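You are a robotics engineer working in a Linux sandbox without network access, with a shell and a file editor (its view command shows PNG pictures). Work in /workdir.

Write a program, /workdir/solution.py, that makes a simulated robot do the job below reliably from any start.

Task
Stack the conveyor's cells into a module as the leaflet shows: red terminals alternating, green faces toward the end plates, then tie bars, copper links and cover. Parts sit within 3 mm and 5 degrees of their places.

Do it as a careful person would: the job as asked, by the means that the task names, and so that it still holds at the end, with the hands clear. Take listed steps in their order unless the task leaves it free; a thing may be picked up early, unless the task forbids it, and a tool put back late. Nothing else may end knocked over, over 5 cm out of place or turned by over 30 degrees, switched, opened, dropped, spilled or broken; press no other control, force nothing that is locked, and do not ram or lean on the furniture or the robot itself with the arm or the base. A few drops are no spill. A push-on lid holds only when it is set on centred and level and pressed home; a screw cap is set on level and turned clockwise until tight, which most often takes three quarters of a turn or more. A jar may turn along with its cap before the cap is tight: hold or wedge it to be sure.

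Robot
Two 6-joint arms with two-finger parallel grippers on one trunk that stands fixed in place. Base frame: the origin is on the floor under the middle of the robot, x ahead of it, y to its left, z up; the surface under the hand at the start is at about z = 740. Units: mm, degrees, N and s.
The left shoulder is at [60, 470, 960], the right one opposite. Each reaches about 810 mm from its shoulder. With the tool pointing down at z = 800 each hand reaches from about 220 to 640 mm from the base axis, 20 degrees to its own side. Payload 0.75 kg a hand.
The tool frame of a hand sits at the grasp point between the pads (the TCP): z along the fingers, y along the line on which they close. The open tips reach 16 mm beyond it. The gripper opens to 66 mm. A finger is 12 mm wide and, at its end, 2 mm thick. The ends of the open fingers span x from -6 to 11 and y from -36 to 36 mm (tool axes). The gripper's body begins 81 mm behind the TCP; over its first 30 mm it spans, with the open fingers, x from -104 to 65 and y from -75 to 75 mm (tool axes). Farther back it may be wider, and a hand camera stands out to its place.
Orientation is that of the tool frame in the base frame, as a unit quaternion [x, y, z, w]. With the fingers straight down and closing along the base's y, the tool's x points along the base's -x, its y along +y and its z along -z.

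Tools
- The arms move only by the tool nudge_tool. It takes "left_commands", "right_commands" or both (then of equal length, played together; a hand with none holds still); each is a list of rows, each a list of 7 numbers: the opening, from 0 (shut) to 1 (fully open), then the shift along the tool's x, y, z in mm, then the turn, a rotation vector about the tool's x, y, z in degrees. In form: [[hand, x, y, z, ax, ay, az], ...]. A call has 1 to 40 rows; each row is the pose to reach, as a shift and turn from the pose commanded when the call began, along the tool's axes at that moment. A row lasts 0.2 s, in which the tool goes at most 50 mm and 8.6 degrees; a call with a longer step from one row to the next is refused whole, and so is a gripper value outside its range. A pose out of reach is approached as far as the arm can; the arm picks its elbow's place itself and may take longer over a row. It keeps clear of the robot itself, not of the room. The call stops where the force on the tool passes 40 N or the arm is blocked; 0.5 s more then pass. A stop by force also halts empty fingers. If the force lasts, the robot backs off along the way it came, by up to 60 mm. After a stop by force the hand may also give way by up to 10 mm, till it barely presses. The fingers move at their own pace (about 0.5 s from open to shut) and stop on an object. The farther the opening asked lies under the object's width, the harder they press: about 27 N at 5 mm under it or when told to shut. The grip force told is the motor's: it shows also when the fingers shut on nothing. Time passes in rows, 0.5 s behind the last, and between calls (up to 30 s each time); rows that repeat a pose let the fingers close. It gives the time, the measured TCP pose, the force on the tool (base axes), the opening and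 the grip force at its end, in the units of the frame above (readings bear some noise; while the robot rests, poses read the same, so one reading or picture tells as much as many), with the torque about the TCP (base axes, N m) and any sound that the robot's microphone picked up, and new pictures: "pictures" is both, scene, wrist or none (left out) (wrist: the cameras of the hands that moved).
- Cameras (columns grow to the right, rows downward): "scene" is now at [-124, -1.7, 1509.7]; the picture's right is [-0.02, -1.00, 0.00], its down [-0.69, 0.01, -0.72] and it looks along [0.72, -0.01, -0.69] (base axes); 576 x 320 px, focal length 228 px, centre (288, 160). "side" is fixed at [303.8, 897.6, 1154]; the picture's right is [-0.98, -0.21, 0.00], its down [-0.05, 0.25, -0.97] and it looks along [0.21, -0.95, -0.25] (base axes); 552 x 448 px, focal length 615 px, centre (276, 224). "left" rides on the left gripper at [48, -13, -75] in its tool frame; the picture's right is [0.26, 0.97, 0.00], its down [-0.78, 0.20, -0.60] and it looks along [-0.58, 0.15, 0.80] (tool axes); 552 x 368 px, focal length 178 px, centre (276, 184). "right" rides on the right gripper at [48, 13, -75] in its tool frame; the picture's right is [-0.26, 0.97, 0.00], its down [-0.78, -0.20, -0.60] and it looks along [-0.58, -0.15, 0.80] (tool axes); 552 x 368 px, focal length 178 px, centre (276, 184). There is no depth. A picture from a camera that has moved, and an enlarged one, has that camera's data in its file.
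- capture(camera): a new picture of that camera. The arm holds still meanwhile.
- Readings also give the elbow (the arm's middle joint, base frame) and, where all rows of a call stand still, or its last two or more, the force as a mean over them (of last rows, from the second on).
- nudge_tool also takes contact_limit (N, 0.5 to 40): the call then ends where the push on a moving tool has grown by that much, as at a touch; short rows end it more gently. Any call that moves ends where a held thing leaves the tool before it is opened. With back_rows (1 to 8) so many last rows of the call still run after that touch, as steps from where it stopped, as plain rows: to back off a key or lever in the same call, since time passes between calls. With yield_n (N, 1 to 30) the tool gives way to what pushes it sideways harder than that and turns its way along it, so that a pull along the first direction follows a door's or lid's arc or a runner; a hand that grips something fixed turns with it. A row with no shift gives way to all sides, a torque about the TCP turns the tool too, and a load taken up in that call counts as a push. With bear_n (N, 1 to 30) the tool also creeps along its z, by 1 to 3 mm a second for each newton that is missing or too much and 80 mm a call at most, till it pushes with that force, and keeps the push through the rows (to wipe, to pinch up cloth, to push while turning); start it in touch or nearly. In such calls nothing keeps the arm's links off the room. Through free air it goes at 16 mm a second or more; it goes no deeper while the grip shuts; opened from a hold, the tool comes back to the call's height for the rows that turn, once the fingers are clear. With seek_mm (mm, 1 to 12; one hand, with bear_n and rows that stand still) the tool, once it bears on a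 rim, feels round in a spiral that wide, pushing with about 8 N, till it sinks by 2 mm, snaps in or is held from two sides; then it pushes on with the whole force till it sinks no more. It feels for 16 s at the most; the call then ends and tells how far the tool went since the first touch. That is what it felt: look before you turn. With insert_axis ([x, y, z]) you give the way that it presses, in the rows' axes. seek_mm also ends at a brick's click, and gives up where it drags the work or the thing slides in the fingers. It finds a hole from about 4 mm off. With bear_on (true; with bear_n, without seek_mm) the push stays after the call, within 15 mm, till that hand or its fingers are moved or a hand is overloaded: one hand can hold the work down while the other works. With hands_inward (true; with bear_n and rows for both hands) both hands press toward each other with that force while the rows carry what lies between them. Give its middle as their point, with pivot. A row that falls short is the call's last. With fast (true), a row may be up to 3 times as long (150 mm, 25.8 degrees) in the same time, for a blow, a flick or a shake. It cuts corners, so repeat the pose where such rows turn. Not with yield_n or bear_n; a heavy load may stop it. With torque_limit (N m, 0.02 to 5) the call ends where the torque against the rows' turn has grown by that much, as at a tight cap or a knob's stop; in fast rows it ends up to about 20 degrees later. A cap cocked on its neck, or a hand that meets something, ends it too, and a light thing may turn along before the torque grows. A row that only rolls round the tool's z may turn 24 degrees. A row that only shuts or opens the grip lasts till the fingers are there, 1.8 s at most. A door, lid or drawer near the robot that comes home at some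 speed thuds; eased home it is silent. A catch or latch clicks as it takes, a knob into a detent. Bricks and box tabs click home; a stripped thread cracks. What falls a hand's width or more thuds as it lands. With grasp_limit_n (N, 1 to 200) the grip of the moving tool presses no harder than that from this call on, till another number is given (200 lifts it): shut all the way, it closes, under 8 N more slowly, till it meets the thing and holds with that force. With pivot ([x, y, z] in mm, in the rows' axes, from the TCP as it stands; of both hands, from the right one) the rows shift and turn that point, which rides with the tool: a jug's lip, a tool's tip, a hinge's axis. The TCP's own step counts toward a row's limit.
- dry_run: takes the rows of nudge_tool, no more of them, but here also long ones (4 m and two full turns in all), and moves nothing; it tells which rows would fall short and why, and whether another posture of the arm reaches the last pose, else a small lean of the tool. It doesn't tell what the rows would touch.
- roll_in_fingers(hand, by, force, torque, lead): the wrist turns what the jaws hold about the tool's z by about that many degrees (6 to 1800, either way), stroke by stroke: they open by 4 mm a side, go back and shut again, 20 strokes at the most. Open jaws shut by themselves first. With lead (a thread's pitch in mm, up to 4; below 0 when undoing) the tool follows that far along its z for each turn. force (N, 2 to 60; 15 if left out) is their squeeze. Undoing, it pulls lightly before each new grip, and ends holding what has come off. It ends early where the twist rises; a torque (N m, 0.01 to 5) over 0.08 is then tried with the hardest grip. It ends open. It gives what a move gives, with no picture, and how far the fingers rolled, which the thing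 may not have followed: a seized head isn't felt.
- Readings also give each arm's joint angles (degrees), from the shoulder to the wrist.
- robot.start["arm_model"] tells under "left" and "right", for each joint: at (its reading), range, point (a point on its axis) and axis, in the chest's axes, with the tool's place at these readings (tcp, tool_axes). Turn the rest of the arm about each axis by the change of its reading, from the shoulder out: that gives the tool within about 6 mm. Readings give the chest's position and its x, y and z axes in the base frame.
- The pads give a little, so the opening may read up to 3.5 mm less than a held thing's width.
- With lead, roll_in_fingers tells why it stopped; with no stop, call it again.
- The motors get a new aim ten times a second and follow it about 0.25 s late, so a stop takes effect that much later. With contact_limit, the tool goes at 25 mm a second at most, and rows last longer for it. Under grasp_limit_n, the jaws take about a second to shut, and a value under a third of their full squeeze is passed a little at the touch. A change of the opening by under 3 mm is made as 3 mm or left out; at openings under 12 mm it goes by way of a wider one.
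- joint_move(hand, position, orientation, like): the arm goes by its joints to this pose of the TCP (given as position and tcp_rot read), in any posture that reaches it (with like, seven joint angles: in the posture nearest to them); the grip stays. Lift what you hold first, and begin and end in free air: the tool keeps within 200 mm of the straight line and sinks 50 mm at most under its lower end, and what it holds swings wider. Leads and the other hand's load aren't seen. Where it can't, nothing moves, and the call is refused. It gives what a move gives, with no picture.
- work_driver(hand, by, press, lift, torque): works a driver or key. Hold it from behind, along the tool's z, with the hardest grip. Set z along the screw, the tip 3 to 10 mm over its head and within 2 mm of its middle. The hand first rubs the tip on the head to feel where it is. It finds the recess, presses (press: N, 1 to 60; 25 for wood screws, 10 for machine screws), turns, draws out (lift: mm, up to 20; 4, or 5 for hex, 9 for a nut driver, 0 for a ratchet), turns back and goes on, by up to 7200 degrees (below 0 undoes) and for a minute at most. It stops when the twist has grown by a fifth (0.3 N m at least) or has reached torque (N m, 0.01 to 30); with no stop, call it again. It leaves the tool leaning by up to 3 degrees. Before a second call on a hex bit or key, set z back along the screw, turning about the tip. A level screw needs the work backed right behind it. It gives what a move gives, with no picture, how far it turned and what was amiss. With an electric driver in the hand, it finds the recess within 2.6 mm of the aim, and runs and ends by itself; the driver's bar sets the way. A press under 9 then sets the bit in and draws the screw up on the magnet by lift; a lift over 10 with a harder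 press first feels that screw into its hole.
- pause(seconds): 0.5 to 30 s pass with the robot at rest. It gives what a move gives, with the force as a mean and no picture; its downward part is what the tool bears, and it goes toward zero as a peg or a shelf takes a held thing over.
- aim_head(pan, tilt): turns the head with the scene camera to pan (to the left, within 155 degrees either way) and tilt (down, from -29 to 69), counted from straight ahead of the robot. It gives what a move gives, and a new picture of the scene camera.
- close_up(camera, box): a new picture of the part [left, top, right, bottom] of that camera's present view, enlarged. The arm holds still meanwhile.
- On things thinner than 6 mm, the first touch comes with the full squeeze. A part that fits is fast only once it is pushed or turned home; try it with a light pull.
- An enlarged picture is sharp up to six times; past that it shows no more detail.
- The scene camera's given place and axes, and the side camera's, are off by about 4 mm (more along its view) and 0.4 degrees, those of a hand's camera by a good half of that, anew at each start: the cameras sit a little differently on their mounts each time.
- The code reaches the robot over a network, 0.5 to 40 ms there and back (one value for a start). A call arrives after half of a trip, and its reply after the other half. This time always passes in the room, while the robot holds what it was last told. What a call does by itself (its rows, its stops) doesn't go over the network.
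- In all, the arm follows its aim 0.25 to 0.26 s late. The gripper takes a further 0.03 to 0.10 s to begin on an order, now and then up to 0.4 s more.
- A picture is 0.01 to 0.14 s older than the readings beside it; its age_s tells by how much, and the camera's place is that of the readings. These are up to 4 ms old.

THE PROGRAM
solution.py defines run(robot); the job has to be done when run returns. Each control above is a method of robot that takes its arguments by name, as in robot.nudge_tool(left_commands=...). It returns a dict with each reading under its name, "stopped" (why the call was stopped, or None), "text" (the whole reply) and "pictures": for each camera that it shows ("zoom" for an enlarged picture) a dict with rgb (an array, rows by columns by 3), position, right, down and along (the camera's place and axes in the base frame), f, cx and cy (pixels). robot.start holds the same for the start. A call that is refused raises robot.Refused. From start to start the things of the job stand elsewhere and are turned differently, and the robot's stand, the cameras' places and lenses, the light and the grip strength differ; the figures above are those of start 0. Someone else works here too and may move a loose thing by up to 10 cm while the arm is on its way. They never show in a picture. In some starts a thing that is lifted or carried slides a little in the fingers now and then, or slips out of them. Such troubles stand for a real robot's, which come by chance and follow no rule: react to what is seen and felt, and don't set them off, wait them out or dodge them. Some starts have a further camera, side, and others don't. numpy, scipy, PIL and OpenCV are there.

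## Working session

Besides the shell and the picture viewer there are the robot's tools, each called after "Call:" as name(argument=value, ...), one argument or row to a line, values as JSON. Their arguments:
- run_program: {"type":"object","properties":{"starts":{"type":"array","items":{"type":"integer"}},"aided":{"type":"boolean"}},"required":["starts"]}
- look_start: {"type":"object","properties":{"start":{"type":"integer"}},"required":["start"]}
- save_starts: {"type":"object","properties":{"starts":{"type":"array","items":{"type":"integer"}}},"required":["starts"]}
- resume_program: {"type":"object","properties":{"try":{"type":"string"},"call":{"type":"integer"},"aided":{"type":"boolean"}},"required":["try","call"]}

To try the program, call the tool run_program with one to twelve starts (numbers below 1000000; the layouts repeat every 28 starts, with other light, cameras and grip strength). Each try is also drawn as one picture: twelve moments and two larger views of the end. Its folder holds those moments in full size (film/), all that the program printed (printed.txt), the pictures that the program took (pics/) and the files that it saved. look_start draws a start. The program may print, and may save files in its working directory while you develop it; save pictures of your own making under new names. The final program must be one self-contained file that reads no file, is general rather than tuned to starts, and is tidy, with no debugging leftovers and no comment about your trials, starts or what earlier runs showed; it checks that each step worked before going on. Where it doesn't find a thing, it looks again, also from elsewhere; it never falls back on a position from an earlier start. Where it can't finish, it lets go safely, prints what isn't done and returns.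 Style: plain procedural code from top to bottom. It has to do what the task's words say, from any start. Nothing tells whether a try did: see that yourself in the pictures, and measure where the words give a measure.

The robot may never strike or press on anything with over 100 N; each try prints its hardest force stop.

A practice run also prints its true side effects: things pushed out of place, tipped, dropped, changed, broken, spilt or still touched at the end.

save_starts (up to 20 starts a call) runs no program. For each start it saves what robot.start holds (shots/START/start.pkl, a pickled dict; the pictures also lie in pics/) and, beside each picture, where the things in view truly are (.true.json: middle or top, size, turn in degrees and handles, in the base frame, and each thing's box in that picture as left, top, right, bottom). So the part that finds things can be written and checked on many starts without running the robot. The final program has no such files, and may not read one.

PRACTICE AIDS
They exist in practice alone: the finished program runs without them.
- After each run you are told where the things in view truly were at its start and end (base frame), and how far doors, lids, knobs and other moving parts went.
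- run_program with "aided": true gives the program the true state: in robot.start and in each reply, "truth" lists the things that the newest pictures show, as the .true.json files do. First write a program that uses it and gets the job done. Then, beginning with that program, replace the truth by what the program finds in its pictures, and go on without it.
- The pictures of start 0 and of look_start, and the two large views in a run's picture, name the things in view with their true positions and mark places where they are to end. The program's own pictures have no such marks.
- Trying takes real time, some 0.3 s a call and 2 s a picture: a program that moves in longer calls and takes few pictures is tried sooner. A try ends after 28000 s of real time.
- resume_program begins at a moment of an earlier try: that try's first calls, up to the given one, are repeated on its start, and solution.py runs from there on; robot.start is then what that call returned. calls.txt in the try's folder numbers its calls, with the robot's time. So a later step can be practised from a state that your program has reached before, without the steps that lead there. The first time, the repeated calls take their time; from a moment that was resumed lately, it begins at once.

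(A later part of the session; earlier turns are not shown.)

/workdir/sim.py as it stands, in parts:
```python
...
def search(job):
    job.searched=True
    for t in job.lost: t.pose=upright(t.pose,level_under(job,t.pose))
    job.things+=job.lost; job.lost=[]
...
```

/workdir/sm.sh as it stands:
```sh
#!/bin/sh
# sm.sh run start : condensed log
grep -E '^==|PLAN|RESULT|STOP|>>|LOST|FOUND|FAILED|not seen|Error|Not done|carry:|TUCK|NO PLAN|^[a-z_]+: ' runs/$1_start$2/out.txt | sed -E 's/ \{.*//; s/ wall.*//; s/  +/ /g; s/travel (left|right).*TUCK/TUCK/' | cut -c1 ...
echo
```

Call:
run_program(
  starts=[29,36,38,42,44,47,51,55],
)

```text
start 29: the program ran to its end; ended at 1492 s after 908 calls; force stops 0; side effects: none; picture: runs/032_start29/film.png
truly, at the start (base frame, mm): green-faced short cell middle [333.0, 167.0, 842.0], turned -180.0 degrees; short cell middle [405.0, 167.0, 842.0], turned -180.0 degrees; short cell middle [477.0, 167.0, 842.0], turned -180.0 degrees; short cell middle [549.0, 167.0, 842.0], turned -180.0 degrees; short cell middle [333.0, 333.0, 842.0], turned -180.0 degrees; short cell middle [405.0, 333.0, 842.0], turned -180.0 degrees; short cell middle [549.0, 333.0, 842.0], turned -180.0 degrees; green-faced short cell middle [477.0, 333.0, 842.0], turned -180.0 degrees; eared end plate middle [655.0, -165.0, 802.0], turned 0.0 degrees; tie bar middle [400.0, -455.0, 745.0], turned -90.0 degrees; eared end plate middle [590.0, -58.0, 802.0], turned 5.0 degrees; tie bar middle [454.0, -482.0, 745.0], turned -89.0 degrees; copper link middle [297.0, -157.0, 745.0], turned -64.0 degrees; copper link middle [293.0, -403.0, 745.0], turned 97.0 degrees; copper link middle [299.0, -515.0, 745.0], turned -153.0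 degrees; copper link middle [350.0, -643.0, 745.0], turned 8.0 degrees
truly, at the end (base frame, mm): green-faced short cell middle [453.0, -235.0, 816.0], turned -90.0 degrees; short cell middle [453.0, -208.0, 816.0], turned 90.0 degrees; short cell middle [453.0, -181.0, 816.0], turned -90.0 degrees; short cell middle [453.0, -128.0, 816.0], turned -90.0 degrees; short cell middle [454.0, -154.0, 816.0], turned 90.0 degrees; short cell middle [453.0, -101.0, 816.0], turned 90.0 degrees; short cell middle [454.0, -74.0, 816.0], turned -90.0 degrees; green-faced short cell middle [453.0, -47.0, 816.0], turned 90.0 degrees; eared end plate middle [453.0, -257.0, 826.0], turned 90.0 degrees; tie bar middle [479.0, -140.0, 861.0], turned -90.0 degrees; eared end plate middle [453.0, -23.0, 826.0], turned 90.0 degrees; tie bar middle [428.0, -139.0, 861.0], turned -90.0 degrees; copper link middle [509.0, -60.0, 864.0], turned 91.0 degrees; copper link middle [510.0, -221.0, 864.0], turned 91.0 degrees; copper link middle [398.0, -141.0, 864.0], turned -89.0 degrees; copper link middle [397.0, -194.0, 864.0], turned 92.0 degrees

start 36: the program ran to its end; ended at 1908 s after 778 calls; force stops 0; side effects: none; picture: runs/032_start36/film.png
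truly, at the start (base frame, mm): green-faced short cell middle [333.0, 167.0, 842.0], turned -180.0 degrees; short cell middle [405.0, 167.0, 842.0], turned -180.0 degrees; short cell middle [477.0, 167.0, 842.0], turned -180.0 degrees; short cell middle [549.0, 167.0, 842.0], turned -180.0 degrees; short cell middle [333.0, 333.0, 842.0], turned -180.0 degrees; short cell middle [405.0, 333.0, 842.0], turned -180.0 degrees; short cell middle [549.0, 333.0, 842.0], turned -180.0 degrees; green-faced short cell middle [477.0, 333.0, 842.0], turned -180.0 degrees; eared end plate middle [637.0, -251.0, 802.0], turned -14.0 degrees; tie bar middle [412.0, -447.0, 745.0], turned -90.0 degrees; eared end plate middle [648.0, -44.0, 802.0], turned 10.0 degrees; tie bar middle [446.0, -455.0, 745.0], turned -90.0 degrees; copper link middle [288.0, -150.0, 745.0], turned 118.0 degrees; copper link middle [332.0, -481.0, 745.0], turned 138.0 degrees; copper link middle [338.0, -386.0, 745.0], turned -162.0 degrees; copper link middle [374.0, -658.0, 745.0], turned 69.0 degrees
truly, at the end (base frame, mm): green-faced short cell middle [453.0, -235.0, 816.0], turned -90.0 degrees; short cell middle [453.0, -208.0, 816.0], turned 90.0 degrees; short cell middle [453.0, -181.0, 816.0], turned -90.0 degrees; short cell middle [453.0, -154.0, 816.0], turned 90.0 degrees; short cell middle [454.0, -126.0, 816.0], turned -90.0 degrees; short cell middle [452.0, -100.0, 816.0], turned 90.0 degrees; short cell middle [454.0, -73.0, 816.0], turned -90.0 degrees; green-faced short cell middle [454.0, -46.0, 816.0], turned 90.0 degrees; eared end plate middle [453.0, -257.0, 826.0], turned 90.0 degrees; tie bar middle [412.0, -447.0, 745.0], turned -90.0 degrees; eared end plate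 middle [672.0, -39.0, 749.0], turned -19.0 degrees; tie bar middle [446.0, -455.0, 745.0], turned -90.0 degrees; copper link middle [288.0, -150.0, 745.0], turned 118.0 degrees; copper link middle [332.0, -481.0, 745.0], turned 138.0 degrees; copper link middle [338.0, -386.0, 745.0], turned -162.0 degrees; copper link middle [374.0, -658.0, 745.0], turned 69.0 degrees

start 38: the program ran to its end; ended at 1596 s after 649 calls; force stops 0; side effects: pm cell is still touched; picture: runs/032_start38/film.png
truly, at the start (base frame, mm): green-faced short cell middle [333.0, 167.0, 842.0], turned -180.0 degrees; short cell middle [405.0, 167.0, 842.0], turned -180.0 degrees; short cell middle [477.0, 167.0, 842.0], turned -180.0 degrees; short cell middle [549.0, 167.0, 842.0], turned -180.0 degrees; short cell middle [333.0, 333.0, 842.0], turned -180.0 degrees; short cell middle [405.0, 333.0, 842.0], turned -180.0 degrees; short cell middle [549.0, 333.0, 842.0], turned -180.0 degrees; green-faced short cell middle [477.0, 333.0, 842.0], turned -180.0 degrees; eared end plate middle [657.0, -187.0, 802.0], turned 9.0 degrees; tie bar middle [379.0, -449.0, 745.0], turned -90.0 degrees; eared end plate middle [595.0, -35.0, 802.0], turned -7.0 degrees; tie bar middle [447.0, -461.0, 745.0], turned -90.0 degrees; copper link middle [303.0, -164.0, 745.0], turned -90.0 degrees; copper link middle [328.0, -416.0, 745.0], turned 73.0 degrees; copper link middle [554.0, -335.0, 745.0], turned -28.0 degrees; copper link middle [307.0, -643.0, 745.0], turned -141.0 degrees
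truly, at the end (base frame, mm): green-faced short cell middle [454.0, -235.0, 816.0], turned -90.0 degrees; short cell middle [453.0, -208.0, 816.0], turned 90.0 degrees; short cell middle [453.0, -182.0, 816.0], turned -90.0 degrees; short cell middle [156.0, -88.0, 87.0], turned -30.0 degrees; short cell middle [454.0, -155.0, 816.0], turned 90.0 degrees; short cell middle [452.0, -128.0, 816.0], turned -90.0 degrees; short cell middle [452.0, -101.0, 816.0], turned 91.0 degrees; green-faced short cell middle [477.0, 333.0, 842.0], turned -180.0 degrees; eared end plate middle [453.0, -257.0, 826.0], turned 90.0 degrees; tie bar middle [379.0, -449.0, 745.0], turned -90.0 degrees; eared end plate middle [539.0, -636.0, 802.0], turned 90.0 degrees; tie bar middle [447.0, -461.0, 745.0], turned -90.0 degrees; copper link middle [303.0, -164.0, 745.0], turned -90.0 degrees; copper link middle [328.0, -416.0, 745.0], turned 73.0 degrees; copper link middle [554.0, -335.0, 745.0], turned -28.0 degrees; copper link middle [307.0, -643.0, 745.0], turned -141.0 degrees

start 42: the program ran to its end; ended at 1464 s after 845 calls; force stops 0; side effects: none; picture: runs/032_start42/film.png
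truly, at the start (base frame, mm): green-faced short cell middle [333.0, 117.0, 842.0], turned -180.0 degrees; short cell middle [405.0, 117.0, 842.0], turned -180.0 degrees; short cell middle [477.0, 117.0, 842.0], turned -180.0 degrees; short cell middle [549.0, 117.0, 842.0], turned -180.0 degrees; short cell middle [333.0, 283.0, 842.0], turned -180.0 degrees; short cell middle [405.0, 283.0, 842.0], turned -180.0 degrees; short cell middle [549.0, 283.0, 842.0], turned -180.0 degrees; green-faced short cell middle [477.0, 283.0, 842.0], turned -180.0 degrees; eared end plate middle [677.0, -246.0, 802.0], turned -8.0 degrees; tie bar middle [408.0, -507.0, 745.0], turned -92.0 degrees; eared end plate middle [602.0, -71.0, 802.0], turned 10.0 degrees; tie bar middle [452.0, -486.0, 745.0], turned -89.0 degrees; copper link middle [289.0, -245.0, 745.0], turned 178.0 degrees; copper link middle [344.0, -731.0, 745.0], turned 117.0 degrees; copper link middle [338.0, -500.0, 745.0], turned -58.0 degrees; copper link middle [353.0, -669.0, 745.0], turned -176.0 degrees
truly, at the end (base frame, mm): green-faced short cell middle [453.0, -285.0, 816.0], turned -90.0 degrees; short cell middle [453.0, -258.0, 816.0], turned 90.0 degrees; short cell middle [454.0, -231.0, 816.0], turned -90.0 degrees; short cell middle [454.0, -205.0, 816.0], turned 90.0 degrees; short cell middle [453.0, -178.0, 816.0], turned -91.0 degrees; short cell middle [454.0, -150.0, 816.0], turned 89.0 degrees; short cell middle [453.0, -123.0, 816.0], turned -91.0 degrees; green-faced short cell middle [454.0, -97.0, 816.0], turned 89.0 degrees; eared end plate middle [453.0, -307.0, 826.0], turned -90.0 degrees; tie bar middle [428.0, -190.0, 861.0], turned -90.0 degrees; eared end plate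 middle [454.0, -73.0, 826.0], turned 90.0 degrees; tie bar middle [479.0, -190.0, 861.0], turned 90.0 degrees; copper link middle [509.0, -111.0, 864.0], turned 88.0 degrees; copper link middle [398.0, -244.0, 864.0], turned 89.0 degrees; copper link middle [510.0, -271.0, 864.0], turned -90.0 degrees; copper link middle [397.0, -191.0, 864.0], turned -89.0 degrees

start 44: the program ran to its end; ended at 1594 s after 921 calls; force stops 0; side effects: none; picture: runs/032_start44/film.png
truly, at the start (base frame, mm): green-faced short cell middle [383.0, 117.0, 842.0], turned -180.0 degrees; short cell middle [455.0, 117.0, 842.0], turned -180.0 degrees; short cell middle [527.0, 117.0, 842.0], turned -180.0 degrees; short cell middle [599.0, 117.0, 842.0], turned -180.0 degrees; short cell middle [383.0, 283.0, 842.0], turned -180.0 degrees; short cell middle [455.0, 283.0, 842.0], turned -180.0 degrees; short cell middle [599.0, 283.0, 842.0], turned -180.0 degrees; green-faced short cell middle [527.0, 283.0, 842.0], turned -180.0 degrees; eared end plate middle [712.0, -277.0, 802.0], turned 0.0 degrees; tie bar middle [463.0, -498.0, 745.0], turned -90.0 degrees; eared end plate middle [653.0, -136.0, 802.0], turned 5.0 degrees; tie bar middle [503.0, -496.0, 745.0], turned -89.0 degrees; copper link middle [341.0, -288.0, 745.0], turned -32.0 degrees; copper link middle [366.0, -365.0, 745.0], turned 17.0 degrees; copper link middle [361.0, -721.0, 745.0], turned -157.0 degrees; copper link middle [493.0, -702.0, 745.0], turned -136.0 degrees
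truly, at the end (base frame, mm): green-faced short cell middle [504.0, -285.0, 816.0], turned -90.0 degrees; short cell middle [503.0, -258.0, 816.0], turned 90.0 degrees; short cell middle [503.0, -232.0, 816.0], turned -90.0 degrees; short cell middle [504.0, -124.0, 816.0], turned -90.0 degrees; short cell middle [503.0, -205.0, 816.0], turned 90.0 degrees; short cell middle [503.0, -178.0, 816.0], turned -90.0 degrees; short cell middle [503.0, -151.0, 816.0], turned 90.0 degrees; green-faced short cell middle [503.0, -96.0, 816.0], turned 90.0 degrees; eared end plate middle [504.0, -307.0, 826.0], turned -90.0 degrees; tie bar middle [529.0, -190.0, 861.0], turned 90.0 degrees; eared end plate middle [503.0, -73.0, 826.0], turned 90.0 degrees; tie bar middle [478.0, -189.0, 861.0], turned -90.0 degrees; copper link middle [559.0, -163.0, 864.0], turned 91.0 degrees; copper link middle [560.0, -218.0, 864.0], turned -89.0 degrees; copper link middle [447.0, -245.0, 864.0], turned -90.0 degrees; copper link middle [448.0, -191.0, 864.0], turned -91.0 degrees

start 47: the program ran to its end; ended at 1071 s after 521 calls; force stops 0; side effects: none; picture: runs/032_start47/film.png
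truly, at the start (base frame, mm): green-faced short cell middle [383.0, 67.0, 842.0], turned -180.0 degrees; short cell middle [455.0, 67.0, 842.0], turned -180.0 degrees; short cell middle [527.0, 67.0, 842.0], turned -180.0 degrees; short cell middle [599.0, 67.0, 842.0], turned -180.0 degrees; short cell middle [383.0, 233.0, 842.0], turned -180.0 degrees; short cell middle [455.0, 233.0, 842.0], turned -180.0 degrees; short cell middle [599.0, 233.0, 842.0], turned -180.0 degrees; green-faced short cell middle [527.0, 233.0, 842.0], turned -180.0 degrees; eared end plate middle [697.0, -340.0, 802.0], turned -7.0 degrees; tie bar middle [388.0, -449.0, 745.0], turned -92.0 degrees; eared end plate middle [703.0, -131.0, 802.0], turned -21.0 degrees; tie bar middle [498.0, -582.0, 745.0], turned -89.0 degrees; copper link middle [444.0, -435.0, 745.0], turned 6.0 degrees; copper link middle [443.0, -504.0, 745.0], turned -99.0 degrees; copper link middle [446.0, -582.0, 745.0], turned -146.0 degrees; copper link middle [440.0, -724.0, 745.0], turned -139.0 degrees
truly, at the end (base frame, mm): green-faced short cell middle [503.0, -335.0, 816.0], turned -90.0 degrees; short cell middle [503.0, -308.0, 816.0], turned 90.0 degrees; short cell middle [504.0, -282.0, 816.0], turned -90.0 degrees; short cell middle [504.0, -201.0, 816.0], turned 90.0 degrees; short cell middle [503.0, -255.0, 816.0], turned 90.0 degrees; short cell middle [504.0, -228.0, 816.0], turned -90.0 degrees; short cell middle [404.0, -60.0, 819.0], turned -90.0 degrees; green-faced short cell middle [527.0, 233.0, 842.0], turned 180.0 degrees; eared end plate middle [503.0, -357.0, 826.0], turned -90.0 degrees; tie bar middle [388.0, -449.0, 745.0], turned -92.0 degrees; eared end plate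 middle [703.0, -131.0, 802.0], turned -21.0 degrees; tie bar middle [498.0, -582.0, 745.0], turned -89.0 degrees; copper link middle [444.0, -435.0, 745.0], turned 6.0 degrees; copper link middle [443.0, -504.0, 745.0], turned -99.0 degrees; copper link middle [446.0, -582.0, 745.0], turned -146.0 degrees; copper link middle [440.0, -724.0, 745.0], turned -139.0 degrees

start 51: the program ran to its end; ended at 1352 s after 607 calls; force stops 0; side effects: none; picture: runs/032_start51/film.png
truly, at the start (base frame, mm): green-faced short cell middle [333.0, 167.0, 842.0], turned -180.0 degrees; short cell middle [405.0, 167.0, 842.0], turned -180.0 degrees; short cell middle [477.0, 167.0, 842.0], turned -180.0 degrees; short cell middle [549.0, 167.0, 842.0], turned -180.0 degrees; short cell middle [333.0, 333.0, 842.0], turned -180.0 degrees; short cell middle [405.0, 333.0, 842.0], turned -180.0 degrees; short cell middle [549.0, 333.0, 842.0], turned -180.0 degrees; green-faced short cell middle [477.0, 333.0, 842.0], turned -180.0 degrees; eared end plate middle [658.0, -234.0, 802.0], turned 7.0 degrees; tie bar middle [405.0, -474.0, 745.0], turned -91.0 degrees; eared end plate middle [619.0, -42.0, 802.0], turned -12.0 degrees; tie bar middle [459.0, -466.0, 745.0], turned -90.0 degrees; copper link middle [287.0, -311.0, 745.0], turned -48.0 degrees; copper link middle [349.0, -420.0, 745.0], turned -10.0 degrees; copper link middle [370.0, -679.0, 745.0], turned 127.0 degrees; copper link middle [292.0, -609.0, 745.0], turned 90.0 degrees
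truly, at the end (base frame, mm): green-faced short cell middle [454.0, -235.0, 816.0], turned -90.0 degrees; short cell middle [453.0, -208.0, 816.0], turned 90.0 degrees; short cell middle [453.0, -181.0, 816.0], turned -90.0 degrees; short cell middle [453.0, -155.0, 816.0], turned 90.0 degrees; short cell middle [453.0, -128.0, 816.0], turned -90.0 degrees; short cell middle [454.0, -101.0, 816.0], turned 90.0 degrees; short cell middle [628.0, 130.0, 791.0], turned -166.0 degrees; green-faced short cell middle [477.0, 333.0, 842.0], turned -180.0 degrees; eared end plate middle [454.0, -257.0, 826.0], turned -90.0 degrees; tie bar middle [405.0, -474.0, 745.0], turned -91.0 degrees; eared end plate middle [638.0, -198.0, 802.0], turned 1.0 degrees; tie bar middle [459.0, -466.0, 745.0], turned -90.0 degrees; copper link middle [287.0, -311.0, 745.0], turned -48.0 degrees; copper link middle [349.0, -420.0, 745.0], turned -10.0 degrees; copper link middle [370.0, -679.0, 745.0], turned 127.0 degrees; copper link middle [292.0, -609.0, 745.0], turned 90.0 degrees

start 55: the program ran to its end; ended at 1515 s after 869 calls; force stops 0; side effects: none; picture: runs/032_start55/film.png
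truly, at the start (base frame, mm): green-faced short cell middle [383.0, 117.0, 842.0], turned -180.0 degrees; short cell middle [455.0, 117.0, 842.0], turned -180.0 degrees; short cell middle [527.0, 117.0, 842.0], turned -180.0 degrees; short cell middle [599.0, 117.0, 842.0], turned -180.0 degrees; short cell middle [383.0, 283.0, 842.0], turned -180.0 degrees; short cell middle [455.0, 283.0, 842.0], turned -180.0 degrees; short cell middle [599.0, 283.0, 842.0], turned -180.0 degrees; green-faced short cell middle [527.0, 283.0, 842.0], turned -180.0 degrees; eared end plate middle [708.0, -285.0, 802.0], turned 0.0 degrees; tie bar middle [456.0, -523.0, 745.0], turned -89.0 degrees; eared end plate middle [669.0, -73.0, 802.0], turned 11.0 degrees; tie bar middle [529.0, -496.0, 745.0], turned 100.0 degrees; copper link middle [386.0, -420.0, 745.0], turned 54.0 degrees; copper link middle [327.0, -722.0, 745.0], turned -83.0 degrees; copper link middle [348.0, -126.0, 745.0], turned -74.0 degrees; copper link middle [369.0, -620.0, 745.0], turned -85.0 degrees
truly, at the end (base frame, mm): green-faced short cell middle [504.0, -284.0, 816.0], turned -90.0 degrees; short cell middle [502.0, -257.0, 816.0], turned 90.0 degrees; short cell middle [504.0, -231.0, 816.0], turned -90.0 degrees; short cell middle [504.0, -123.0, 816.0], turned -90.0 degrees; short cell middle [504.0, -204.0, 816.0], turned 90.0 degrees; short cell middle [503.0, -178.0, 816.0], turned -90.0 degrees; short cell middle [503.0, -150.0, 816.0], turned 90.0 degrees; green-faced short cell middle [503.0, -96.0, 816.0], turned 90.0 degrees; eared end plate middle [504.0, -306.0, 826.0], turned -90.0 degrees; tie bar middle [530.0, -190.0, 861.0], turned 90.0 degrees; eared end plate middle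 [504.0, -73.0, 826.0], turned -90.0 degrees; tie bar middle [478.0, -189.0, 861.0], turned 90.0 degrees; copper link middle [560.0, -217.0, 864.0], turned 88.0 degrees; copper link middle [448.0, -244.0, 864.0], turned -94.0 degrees; copper link middle [560.0, -110.0, 864.0], turned 93.0 degrees; copper link middle [448.0, -137.0, 864.0], turned -92.0 degrees
```

```bash
cd /workdir; for s in 29 42 44 55; do echo "#### $s"; ./sm.sh 032 $s 330 | grep -E 'LOST|FOUND|FAILED|STOP|Not done|NO PLAN|^end|^s19|>>' ; done
```

```text
#### 29
s19 872: r c5 L15 q61>45; R 0.91 [ 0.21 0.53 -0.09];
end 908:
#### 42
s19 810: r c4 L8 q50>33; R 0.91 [ 0.45 0.89 -0.39];
end 845:
#### 44
s19 881: r c6 L8a5 q58>35; R 0.91 [ 0.57 -0.47 0.06];
end 921:
#### 55
s19 837: r c8 L15a11 q62>32; R 0.88 [-0.25 -0.45 -0.4 ];
end 869:
```

```bash
cd /workdir && for s in 36 38 47 51; do echo "#### $s"; ./sm.sh 032 $s 900 | grep -E 'LOST|FOUND|FAILED|STOP|Not done|NO PLAN|^end|^s19|>>|^s1:|^p' ; done
```

```text
#### 36
s1 89: r c41 L53xa20 q54H>61H(110,-197,0); {carry: there is no free way for the hand} {FAILED}
p 103: l c9 L8 q13>44H(-150,102,0); r c4 L8 q33>38t11/74; R 0.92 [ 0.35 -0.38 -0.02];
    >> 334 nudge_tool stopped in row 8 (left hand): the held thing left the tool; the commanded pose is now the m
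 {STOP [338.79 330.82 915.04] [ 20.56 -5.69 126.3 11.58 54.11 107.85] 0.0} {carry: the part has slipped out of the fingers} {FAILED} {LOST cell [340.37 328.12 821.82]} {FOUND cell [338.71 329.09 790. ] 0 [ -1.66 0.97 -31.82 0.53 0.96 -0.34]} l c9 L8 q3>44H(-150,102,0); r c4 L8 q33>44Ht11/62; R 0.83 [-0.01 0.65 0.55];
s9 552: r c63 L53xa20 q54H>57H(210,43,0); { TUCK} {carry: there is no free way for the hand} {FAILED} r c85 L53xa30 q54H>57H(210,43,0); {carry: the fingers have shut on nothing} {FAILED} {LOST end plate [654.38 -44.77 739.49]} {view_from: the viewpoint is out of reach} {view_from: the viewpoint is out of reach} {view_from: the viewpoint is out of reach} {view_from: the viewpoint is out of reach} {view_from: the viewpoint is out of reach} {view_from: the viewpoint is out of reach} {build: no end plate could be put in its place} {Not done, as these parts are missing: end plate, tie bar, tie bar, copper link, copper link, copper link, copp}
end 778:
#### 38
p 100: l c9 L8 q13>44H(-153,102,0); r c4 L8 q32>38t11/72; R 0.9 [0.63 0.12 0.4 ];
    >> 278 nudge_tool stopped in row 5 (right hand): the held thing left the tool; the commanded pose is now the 
 {STOP [281.7 -37.4 938.14] [ 61.07 22.7 82.18 3.89 68.16 149.43] 0.0} {carry: the part has slipped out of the fingers} {FAILED} {LOST cell [282.22 -34.28 845.27]}
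    >> 279 nudge_tool heard: thud
s7 556: {view_from: the viewpoint is out of reach} {view_from: the viewpoint is out of reach} {view_from: the viewpoint is out of reach} {view_from: the viewpoint is out of reach} {view_from: the viewpoint is out of reach} {build: no cell could be put in its place} {Not done, as these parts are missing: cell, cell, end plate, tie bar, tie bar, copper link, copper link, coppe}
end 649:
#### 47
p 83: r c9 L23a11 q44H>50Ht11/53; R 0.91 [ 0.16 -1.06 -0.04];
s6 313: l c12 L37 q48H>52H(-174,101,0); { held not seen 0.28 26.3} {carry: the spot is taken} {FAILED} {set_down: there is no free way for the hand} {LOST cell [ 330.01 -140.03 766.39]} {view_from: the viewpoint is out of reach} {view_from: the viewpoint is out of reach} {view_from: the viewpoint is out of reach} {view_from: the viewpoint is out of reach} {view_from: the viewpoint is out of reach} {view_from: the viewpoint is out of reach} {view_from: the viewpoint is out of reach} {FOUND cell [ 320.13 -173.47 754.38] 93 [-10.57 -17.25 -5.19 16.52 -93.12 36.84]} l c37 L45a14 q50H>55H(-52,448,50); l c15 L8 q32>42H(-122,307,50); {carry: the spot is taken} {FAILED} {set_down: there is no free way for the hand} {LOST cell [387.73 77.85 814.38]} {FOUND cell [395.64 50.33 818.78] 20 [ 6.44 -25.02 4.68 -17.77 -3.49 0.9 ]} r c14 L52 q41H>46H(128,-197,0); r c8 L8a5 q46H>54Ht11/43; R 0.83 [-0.05 -
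s7 520: {NO PLAN cell [ 320.13 -173.47 754.38]} {build: no cell could be put in its place} {Not done, as these parts are missing: cell, cell, end plate, tie bar, tie bar, copper link, copper link, coppe}
end 521:
#### 51
p 113: l c9 L8 q14>46H(-153,95,0); r c4 L8 q31>37t11/76; R 0.89 [ 0.44 -0.64 0.03];
    >> 436 nudge_tool heard: thud | stopped in row 40 (left hand): the held thing left the tool; the commanded po
 {STOP [ 506.89 120.24 1045.75] [ 47.51 41.12 36.15 -29.53 94.12 -84.91] 0.0} {carry: the part has slipped out of the fingers} {FAILED} {LOST cell [528.94 111.94 954.25]} {view_from: the viewpoint is out of reach} {view_from: the viewpoint is out of reach} {view_from: the viewpoint is out of reach} {view_from: the viewpoint is out of reach} {view_from: the viewpoint is out of reach} {view_from: the viewpoint is out of reach} {build: no cell could be put in its place} {Not done, as these parts are missing: cell, cell, end plate, tie bar, tie bar, copper link, copper link, coppe}
end 607:
```

```bash
cd /workdir && grep -n -A14 '^== s1 ' runs/032_start36/out.txt | cut -c1-170; grep -n -A32 '^== s9 ' runs/032_start36/out.txt | cut -c1-170
```

```text
86:== s1 call 89 t 166 wall 231 cpu 15 {'joint_move': 7, 'aim_head': 2, 'close_up': 39, 'nudge_tool': 166}
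87-  prepare end plate 61.4 41.0
88-PLAN r c41 L53xa20 q54H>61H(110,-197,0) end plate [651.61 -46.72 740.  ]
89-  travel right 33.0 [[24.0, 70.0, 92.0], [24.0, 70.0, 92.0], [45.0, 65.0, 18.0], [45.0, 65.0, 18.0]] 
90-  sight 0.9 [-1.41  0.47 -0.36  0.04  0.35 -0.36]
91-  hunt 0 [-0.26  0.89  0.2   0.15  0.21  0.04]
92-  hunt 1 [ 0.7   0.06  0.3  -0.38  0.59 -0.15]
93-  gap 22.8 33.5 [-0.7   0.27  0.26  0.14  0.7   0.07]
94-  held 0.89 [-0.19  0.04  0.54 15.93  0.03 12.11] [0.36 0.13 0.07 0.09 0.23 0.14] 8 22.8
95-  travel right -10.0 [[53.0, 52.0, 25.0], [53.0, 32.0, 46.0], [53.0, 32.0, 121.0], [63.0, 33.0, 115.0]] 
96-carry: there is no free way for the hand
97-FAILED
98-  travel right 40.0 [[53.0, 52.0, 25.0], [53.0, 46.0, 32.0], [53.0, 48.0, 30.0], [53.0, 53.0, 24.0]] 
99-  held 0.89 [ 0.06  0.18  0.22 16.05  0.28 12.2 ] [0.26 0.08 0.06 0.06 0.2  0.1 ] 7 22.8
100-  hunt 1 [-2.74  0.2   1.11  0.12 -0.33 -0.22]
454:== s9 call 552 t 955 wall 1137 cpu 43 {'joint_move': 9, 'aim_head': 2, 'close_up': 107, 'nudge_tool': 974}
455-PLAN r c63 L53xa20 q54H>57H(210,43,0) end plate [653.74 -48.   739.64]
456-  travel left 95.0 [[45.0, 41.0, 74.0], [45.0, 41.0, 74.0], [-10.0, 98.0, 91.0], [-10.0, 98.0, 91.0]] 
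457-  travel right 32.0 [[-13.0, 100.0, 92.0], [-13.0, 100.0, 92.0], [45.0, 64.0, 19.0], [45.0, 64.0, 19.0]] 
458-  sight 0.9 [-0.08  0.51 -0.11 -0.06  0.35 -0.03]
459-  hunt 0 [-0.53  1.02  2.73  0.2   0.02  0.07]
460-  hunt 10 [ 1.69  2.44 -1.03  0.45  0.11  0.33]
461-  gap 22.5 32.7 [-1.42  0.11  2.72 -0.43 -0.5  -0.09]
462-  held 0.89 [ 2.6   0.27  3.29 13.61 -0.2  11.06] [0.33 0.12 0.07 0.09 0.22 0.13] 7 22.5
463-  travel right -41.0 [[54.0, 51.0, 27.0], [54.0, 33.0, 122.0], [35.0, 33.0, 52.0], [48.0, 62.0, 24.0]] TUCK
464-carry: there is no free way for the hand
465-FAILED
466-  travel right 39.0 [[54.0, 51.0, 27.0], [54.0, 45.0, 33.0], [54.0, 45.0, 34.0], [54.0, 51.0, 27.0]] 
467-  held 0.89 [ 2.67  0.35  3.15 13.71 -0.12 11.13] [0.25 0.08 0.06 0.06 0.19 0.09] 7 22.5
468-  hunt 1 [-0.86 -2.91 -1.62  0.07 -0.38 -0.46]
469-  sink 8.6 5.6
470-  set [ 0.4   2.6  -0.03 -0.03  0.81  0.38]
471-PLAN r c85 L53xa30 q54H>57H(210,43,0) end plate [654.06 -44.89 739.53]
472-  travel right 32.0 [[48.0, 58.0, 25.0], [48.0, 58.0, 25.0], [45.0, 64.0, 18.0], [45.0, 64.0, 18.0]] 
473-  sight 0.9 [ 0.32  0.13 -0.04 -0.05  0.32  0.11]
474-  hunt 0 [ 0.85 -0.27 -0.63  0.14 -0.   -0.03]
475-  hunt 1 [-0.1   1.07  0.43 -0.22  0.37  0.39]
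476-  gap 0.0 22.5 [-0.68  2.38  0.21 -0.51  0.59 -0.11]
477-carry: the fingers have shut on nothing
478-FAILED
479-LOST end plate [654.38 -44.77 739.49]
480-  travel right 39.0 [[47.0, 61.0, 19.0], [47.0, 61.0, 19.0], [-12.0, 99.0, 92.0], [-12.0, 99.0, 92.0]] 
481-  trace 0.3 0.32
482-  trace 5 0.41
483-  travel right 82.0 [[-13.0, 99.0, 92.0], [-13.0, 99.0, 92.0], [44.0, 40.0, 95.0], [44.0, 40.0, 95.0]] 
484-  trace 0.3 0.41
485-  trace 5 0.47
486-  travel right 80.0 [[44.0, 40.0, 95.0], [44.0, 40.0, 95.0], [-12.0, 99.0, 92.0], [-12.0, 99.0, 92.0]] 
```

View /workdir/runs/032_start36/film.png

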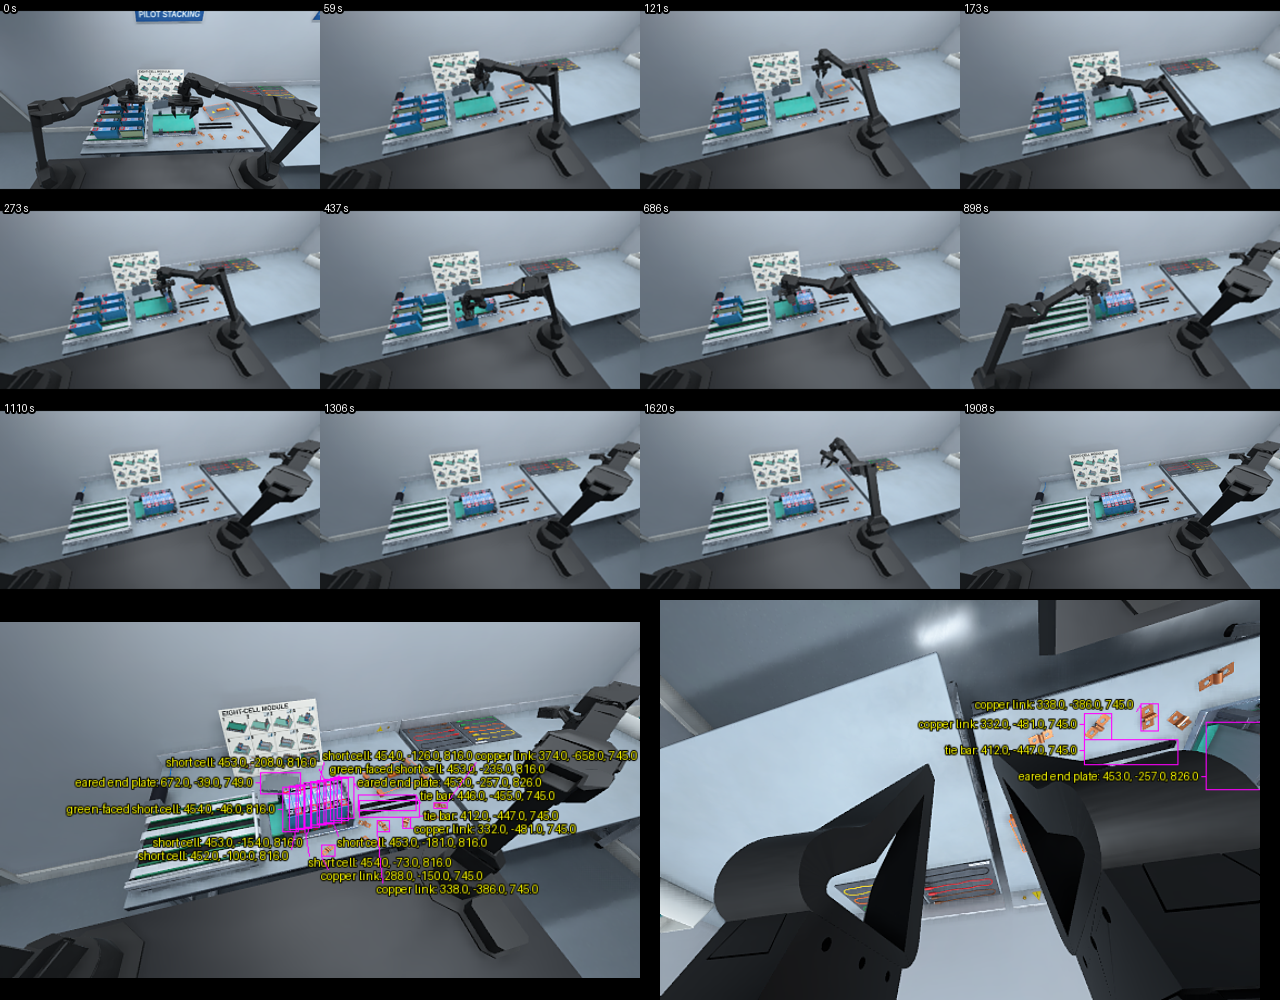

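```bash
cd /workdir && cat > a32.py <<'E'
import glob,re
for f in sorted(glob.glob('runs/02[6-9]_*/out.txt')+glob.glob('runs/03*/out.txt')):
    L=open(f).read().splitlines()
    for i,l in enumerate(L):
        m=re.match(r'PLAN (\w) c(\d+) L(\d+)(x?)(a\d+)? (\S+) (.*?) \[',l)
        if m and (m[7]=='end plate' and (m[4] or m[5])):
            seg=[]
            for k in L[i+1:i+14]:
                if k.startswith('PLAN'): break
                seg.append(k)
            g=next((k for k in seg if k.startswith('  gap')),''); h=next((k for k in seg if k.startswith('  held')),'')
            hv=re.search(r'held (\S+) \[(.*?)\]',h)
            print(f[5:-8],'L'+m[3],m[4],m[5],m[6],l[l.index('['):][:15],g.split()[1:2],hv and (hv[1],[round(float(v)) for v in hv[2].split()]))
E
python3 a32.py
```

```text
026_start15 L60  a10 q61H>65H(189,-140,0) [639.81 -24.41  ['7.6'] ('0.9', [1, 0, 0, 0, 0, 0])
026_start6 L52 x a10 q49H>52H(128,-183,0) [ 672.47 -126.5 ['22.6'] ('0.7', [0, -1, 0, 0, 0, 0])
026_start6 L45  a30 q58H>61H(147,-3,0) [605.1  -27.95  ['7.7'] ('0.95', [-4, 0, 4, 0, 0, 0])
026_start8 L37 x None q41>38(110,-227,0) [ 642.94 -249.9 ['21.8'] ('0.92', [1, 0, 0, 0, 0, 0])
026_start8 L60 x None q58H>61H(110,-227,0) [653.87 -42.17  ['21.8'] ('0.94', [0, 1, 0, -1, 0, 0])
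026_start9 L45 x None q38>22(-90,-468,0) [ 659.28 -254.9 ['21.8'] ('0.95', [2, -1, -1, 1, 0, 0])
026_start9 L60  a20 q59H>64H(187,-46,0) [623.38 -27.64  ['7.7'] ('0.9', [0, -1, 1, 0, 0, 1])
026_start9 L37 x None q40>19(-90,-468,0) [ 644.91 -235.2 ['21.8'] ('0.99', [0, 0, 0, 0, 0, 0])
027_start11 L52 x a10 q46H>32(-177,-471,0) [625.22 -89.8   ['22.4'] ('0.84', [16, 9, 32, 0, 17, -7])
027_start11 L30  a10 q47H>58H(123,-262,0) [543.06 -66.05  [] None
027_start11 L0 x None q44>1(-177,-471,0) [ 553.41 -250.0 [] None
027_start11 L30  a10 q47H>52H(164,-112,0) [542.95 -65.91  [] None
027_start11 L30  a10 q48H>58H(123,-262,0) [541.4  -63.31  [] None
027_start12 L37 x None q34>9(-112,-418,0) [ 665.08 -398.5 ['21.8'] ('0.86', [1, 1, 3, 0, 1, 0])
027_start4 L52 x None q50H>54H(147,-251,0) [ 669.74 -133.8 ['21.8'] ('0.97', [0, 0, 0, 0, 0, 0])
027_start4 L60 x a10 q50H>55H(-173,-41,0) [648.85  81.27  ['22.4'] ('0.96', [-2, 0, -3, 0, -3, 0])
027_start4 L52 x a10 q50H>9(22,306,50) [644.13  77.73  ['22.7'] ('0.76', [2, 14, 2, 1, 1, -10])
027_start4 L37 x a10 q40>25(-121,306,50) [564.91  91.01  [] None
027_start5 L45 x None q40>31(-173,23,0) [ 661.4  -297.5 ['21.7'] ('0.97', [2, -1, 1, 0, 1, 1])
027_start5 L37 x a10 q50H>55(28,-397,0) [ 596.56 -125.7 ['22.4'] ('0.94', [-2, 6, 2, 2, -1, -9])
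027_start5 L23 x a10 q38>22(-121,307,50) [648.52 439.28  [] None
027_start5 L15 x None q42>36(-121,307,50) [638.66 409.97  [] None
027_start5 L30 x None q38>22(-121,307,50) [668.71 440.    [] None
027_start5 L23 x None q40>22(-121,307,50) [663.45 483.28  [] None
027_start5 L37 x None q37>21(-121,307,50) [674.03 459.89  [] None
027_start5 L45 x None q35>22(-121,307,50) [669.4  443.93  [] None
027_start5 L30 x None q40>22(-121,307,50) [675.94 459.79  [] None
027_start5 L52 x None q40>24(-121,307,50) [694.11 511.04  [] None
027_start5 L37 x None q37>21(-121,307,50) [673.94 463.31  [] None
027_start5 L30  a10 q52H>55H(-153,83,0) [674.69 458.47  [] None
027_start5 L30 x None q40>22(-121,307,50) [674.4  453.28  [] None
027_start5 L60 x None q36>26(-121,307,50) [671.33 451.98  [] None
029_start11 L38 x None q50H>10(-94,-232,0) [625.43 -89.75  ['21.8'] ('0.89', [0, 0, 0, 0, 0, 0])
029_start13 L45 x None q54H>58H(109,-194,0) [658.6  -92.71  ['21.6'] ('0.8', [1, -1, 0, 0, 0, 0])
029_start4 L52 x None q54H>60H(-33,-40,24) [648.75  81.21  ['21.8'] ('0.81', [-1, -1, 1, 0, 0, 0])
029_start5 L45 x None q40>31(-173,23,0) [ 661.63 -297.6 ['21.7'] ('0.79', [2, -1, 0, 0, 1, 1])
029_start5 L45  a10 q50H>54(28,-457,0) [ 596.61 -125.6 ['7.7'] ('0.89', [1, 0, 0, 0, 0, 0])
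030_start32 L52 x None q50H>53(71,-491,0) [ 667.21 -136.5 ['21.7'] ('0.79', [0, 0, 1, 0, 0, 0])
030_start32 L53 x a20 q48H>54H(-150,-41,0) [645.87  78.42  ['22.8'] ('0.89', [0, 0, 1, -16, 0, -12])
030_start39 L38 x None q50H>10(-92,-232,0) [619.25 -78.3   ['21.8'] None
030_start39 L37 x a10 q51H>-1(-92,-202,0) [617.7  -76.62  ['22.4'] ('0.88', [-1, 1, 0, 6, 0, -8])
030_start6 L45 x None q54H>60H(-153,55,0) [604.67 -28.11  ['21.7'] ('0.83', [0, -2, 0, 0, 0, 1])
030_start6 L60  a20 q60H>63H(188,-153,0) [ 671.65 -126.6 ['7.7'] ('0.89', [1, 0, 1, 0, 0, 0])
030_start6 L30 x None q41H>46(-173,55,0) [ 644.02 -243.2 ['21.7'] ('0.89', [-1, 0, 0, 0, -1, 0])
030_start7 L45 x None q40>27(31,-193,0) [ 607.24 -177.1 ['21.7'] ('0.76', [2, -1, -1, 0, 1, 1])
030_start7 L53  a10 q49H>57H(-169,-134,0) [603.78  48.3   ['7.7'] ('0.78', [1, 0, 0, 0, 1, 0])
031_start12 L37 x None q34>9(-112,-418,0) [ 665.08 -398.5 ['21.8'] ('0.73', [0, 1, 3, 0, 1, 0])
031_start12 L60  a10 q55H>58(-11,-477,0) [ 671.52 -150.7 ['7.7'] ('0.9', [1, 1, 1, 0, 0, 0])
031_start20 L45 x a10 q44H>48(128,-240,0) [ 686.75 -221.7 ['22.2'] ('0.88', [0, 0, 1, 6, 0, -7])
031_start22 L23 x None q41>2(-173,-450,0) [ 647.5  -332.2 ['21.6'] ('0.9', [-4, 0, -1, 0, -2, -1])
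031_start22 L52 x None q46H>56H(107,-210,0) [ 668.56 -145.2 ['21.6'] ('0.83', [0, -1, 1, 0, 0, 0])
032_start29 L37 x None q51H>54(-30,-36,24) [ 650.11 -161.6 ['21.6'] ('0.82', [2, 1, 3, 0, 2, 0])
032_start29 L37 x a10 q50H>54(49,-337,0) [584.53 -54.35  ['22.6'] ('0.85', [3, 1, 2, -6, 2, 8])
032_start36 L37 x None q41>42(130,-227,0) [ 640.   -254.0 ['21.6'] ('0.77', [1, 1, 4, 0, 1, 0])
032_start36 L53 x a20 q54H>61H(110,-197,0) [651.61 -46.72  ['22.8'] ('0.89', [0, 0, 1, 16, 0, 12])
032_start36 L53 x a20 q54H>57H(210,43,0) [653.74 -48.    ['22.5'] ('0.89', [3, 0, 3, 14, 0, 11])
032_start36 L53 x a30 q54H>57H(210,43,0) [654.06 -44.89  ['0.0'] None
032_start38 L30 x None q50H>53H(108,-497,0) [ 658.4  -187.2 ['21.6'] ('0.82', [2, 0, 4, 0, 2, 0])
032_start38 L52 x a10 q55H>62H(88,-497,0) [594.2  -34.66  ['22.6'] ('0.84', [1, 0, 2, 0, 0, 0])
032_start42 L37 x None q47H>53(29,-539,0) [ 672.3  -250.1 ['21.8'] ('0.78', [1, 1, 3, 0, 2, 0])
032_start42 L45 x None q49H>55(9,-539,0) [598.34 -74.83  ['21.8'] ('0.83', [1, -1, 0, 0, 0, 0])
032_start44 L37 x None q50H>54H(128,-188,0) [ 718.22 -265.2 ['21.7'] ('0.77', [0, 1, 3, 0, 1, -1])
032_start44 L15  a10 q40>39 [ 632.5  -366.3 ['7.7'] ('0.9', [0, 0, 0, 0, 1, 0])
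032_start44 L52 x None q48H>58H(128,-188,0) [ 658.02 -124.6 ['21.7'] ('0.84', [0, 0, 0, 0, 0, 0])
032_start47 L30 x None q49H>53(-33,12,24) [ 698.3 -333.1  ['21.6'] ('0.91', [0, 1, 0, 0, -1, 0])
032_start51 L30 x None q43H>50(128,-204,0) [ 661.79 -228.8 ['21.8'] ('0.87', [0, 1, 0, 0, -1, 0])
032_start51 L45  a10 q56H>59H(187,-54,0) [621.45 -36.36  ['7.8'] ('0.88', [-1, 0, -1, -1, 0, 0])
032_start55 L30 x None q53H>58H(23,-528,0) [ 708.27 -284.4 ['21.6'] ('0.86', [-1, 0, 0, 0, -1, 0])
032_start55 L60 x a10 q53H>59H(123,-529,0) [671.69 -72.32  ['22.6'] ('0.84', [-3, 1, -4, -1, -3, 0])
```

```bash
cd /workdir && grep -n -A42 '^== s6 ' runs/032_start47/out.txt | cut -c1-150 | grep -v -E 'hunt|trace'
```

```text
291:== s6 call 313 t 568 wall 713 cpu 33 {'joint_move': 7, 'aim_head': 2, 'close_up': 78, 'nudge_tool': 591}
292-PLAN l c12 L37 q48H>52H(-174,101,0) cell [594.14 240.55 790.  ]
293-  travel right 89.0 [[35.0, 57.0, 91.0], [35.0, 57.0, 91.0], [-9.0, 96.0, 95.0], [-9.0, 96.0, 95.0]] 
294-  travel left 25.0 [[-11.0, 99.0, 94.0], [-11.0, 99.0, 94.0], [45.0, 53.0, 79.0], [45.0, 53.0, 79.0]] 
295-  sight 0.84 [ 1.14 -0.38  0.49  0.16  0.23  0.18]
298-  gap 26.3 33.0 [ 0.29 -0.16  0.41  0.08  0.45 -0.17]
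299-  held 0.87 [ 0.31  0.5   0.5  -0.04  0.28 -0.23] [0.55 0.2  0.12 0.17 0.34 0.07] 0 26.3
300-  travel left 12.0 [[49.0, 50.0, 79.0], [49.0, 32.0, 94.0], [49.0, 32.0, 71.0], [50.0, 58.0, 43.0]] 
301-  held not seen 0.28 26.3
303-  sink 15.0 0.3
304-  sink 15.0 0.5
305-  set [  3.23 -16.76  23.62  -2.44  -0.09  -0.45]
306-carry: the spot is taken
307-FAILED
308-  travel left -inf None None
309-set_down: there is no free way for the hand
310-LOST cell [ 330.01 -140.03  766.39]
312-  sink 15.0 0.6
313-  sink 15.0 0.9
314-  set [  0.69 -16.19  19.56  -2.1   -0.37  -0.32]
315-  travel left 56.0 [[49.0, 53.0, 54.0], [49.0, 53.0, 54.0], [-11.0, 99.0, 94.0], [-11.0, 99.0, 94.0]] 
318-  travel right 123.0 [[-10.0, 96.0, 95.0], [-10.0, 96.0, 95.0], [4.0, 103.0, 75.0], [4.0, 103.0, 75.0]] 
321-  travel right 146.0 [[5.0, 103.0, 75.0], [5.0, 103.0, 75.0], [23.0, 75.0, 83.0], [23.0, 75.0, 83.0]] 
324-  travel right 96.0 [[23.0, 76.0, 83.0], [23.0, 76.0, 83.0], [-3.0, 112.0, 73.0], [-3.0, 112.0, 73.0]] 
327-  travel right 162.0 [[-3.0, 112.0, 73.0], [-3.0, 112.0, 73.0], [-9.0, 96.0, 95.0], [-9.0, 96.0, 95.0]] 
328-  travel left 151.0 [[-12.0, 99.0, 93.0], [-12.0, 99.0, 93.0], [14.0, 90.0, 78.0], [14.0, 90.0, 78.0]] 
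331-  travel left 151.0 [[15.0, 89.0, 78.0], [15.0, 89.0, 78.0], [-11.0, 99.0, 94.0], [-11.0, 99.0, 94.0]] 
332-  travel right 82.0 [[-9.0, 96.0, 95.0], [-9.0, 96.0, 95.0], [43.0, 41.0, 97.0], [43.0, 41.0, 97.0]] 
```

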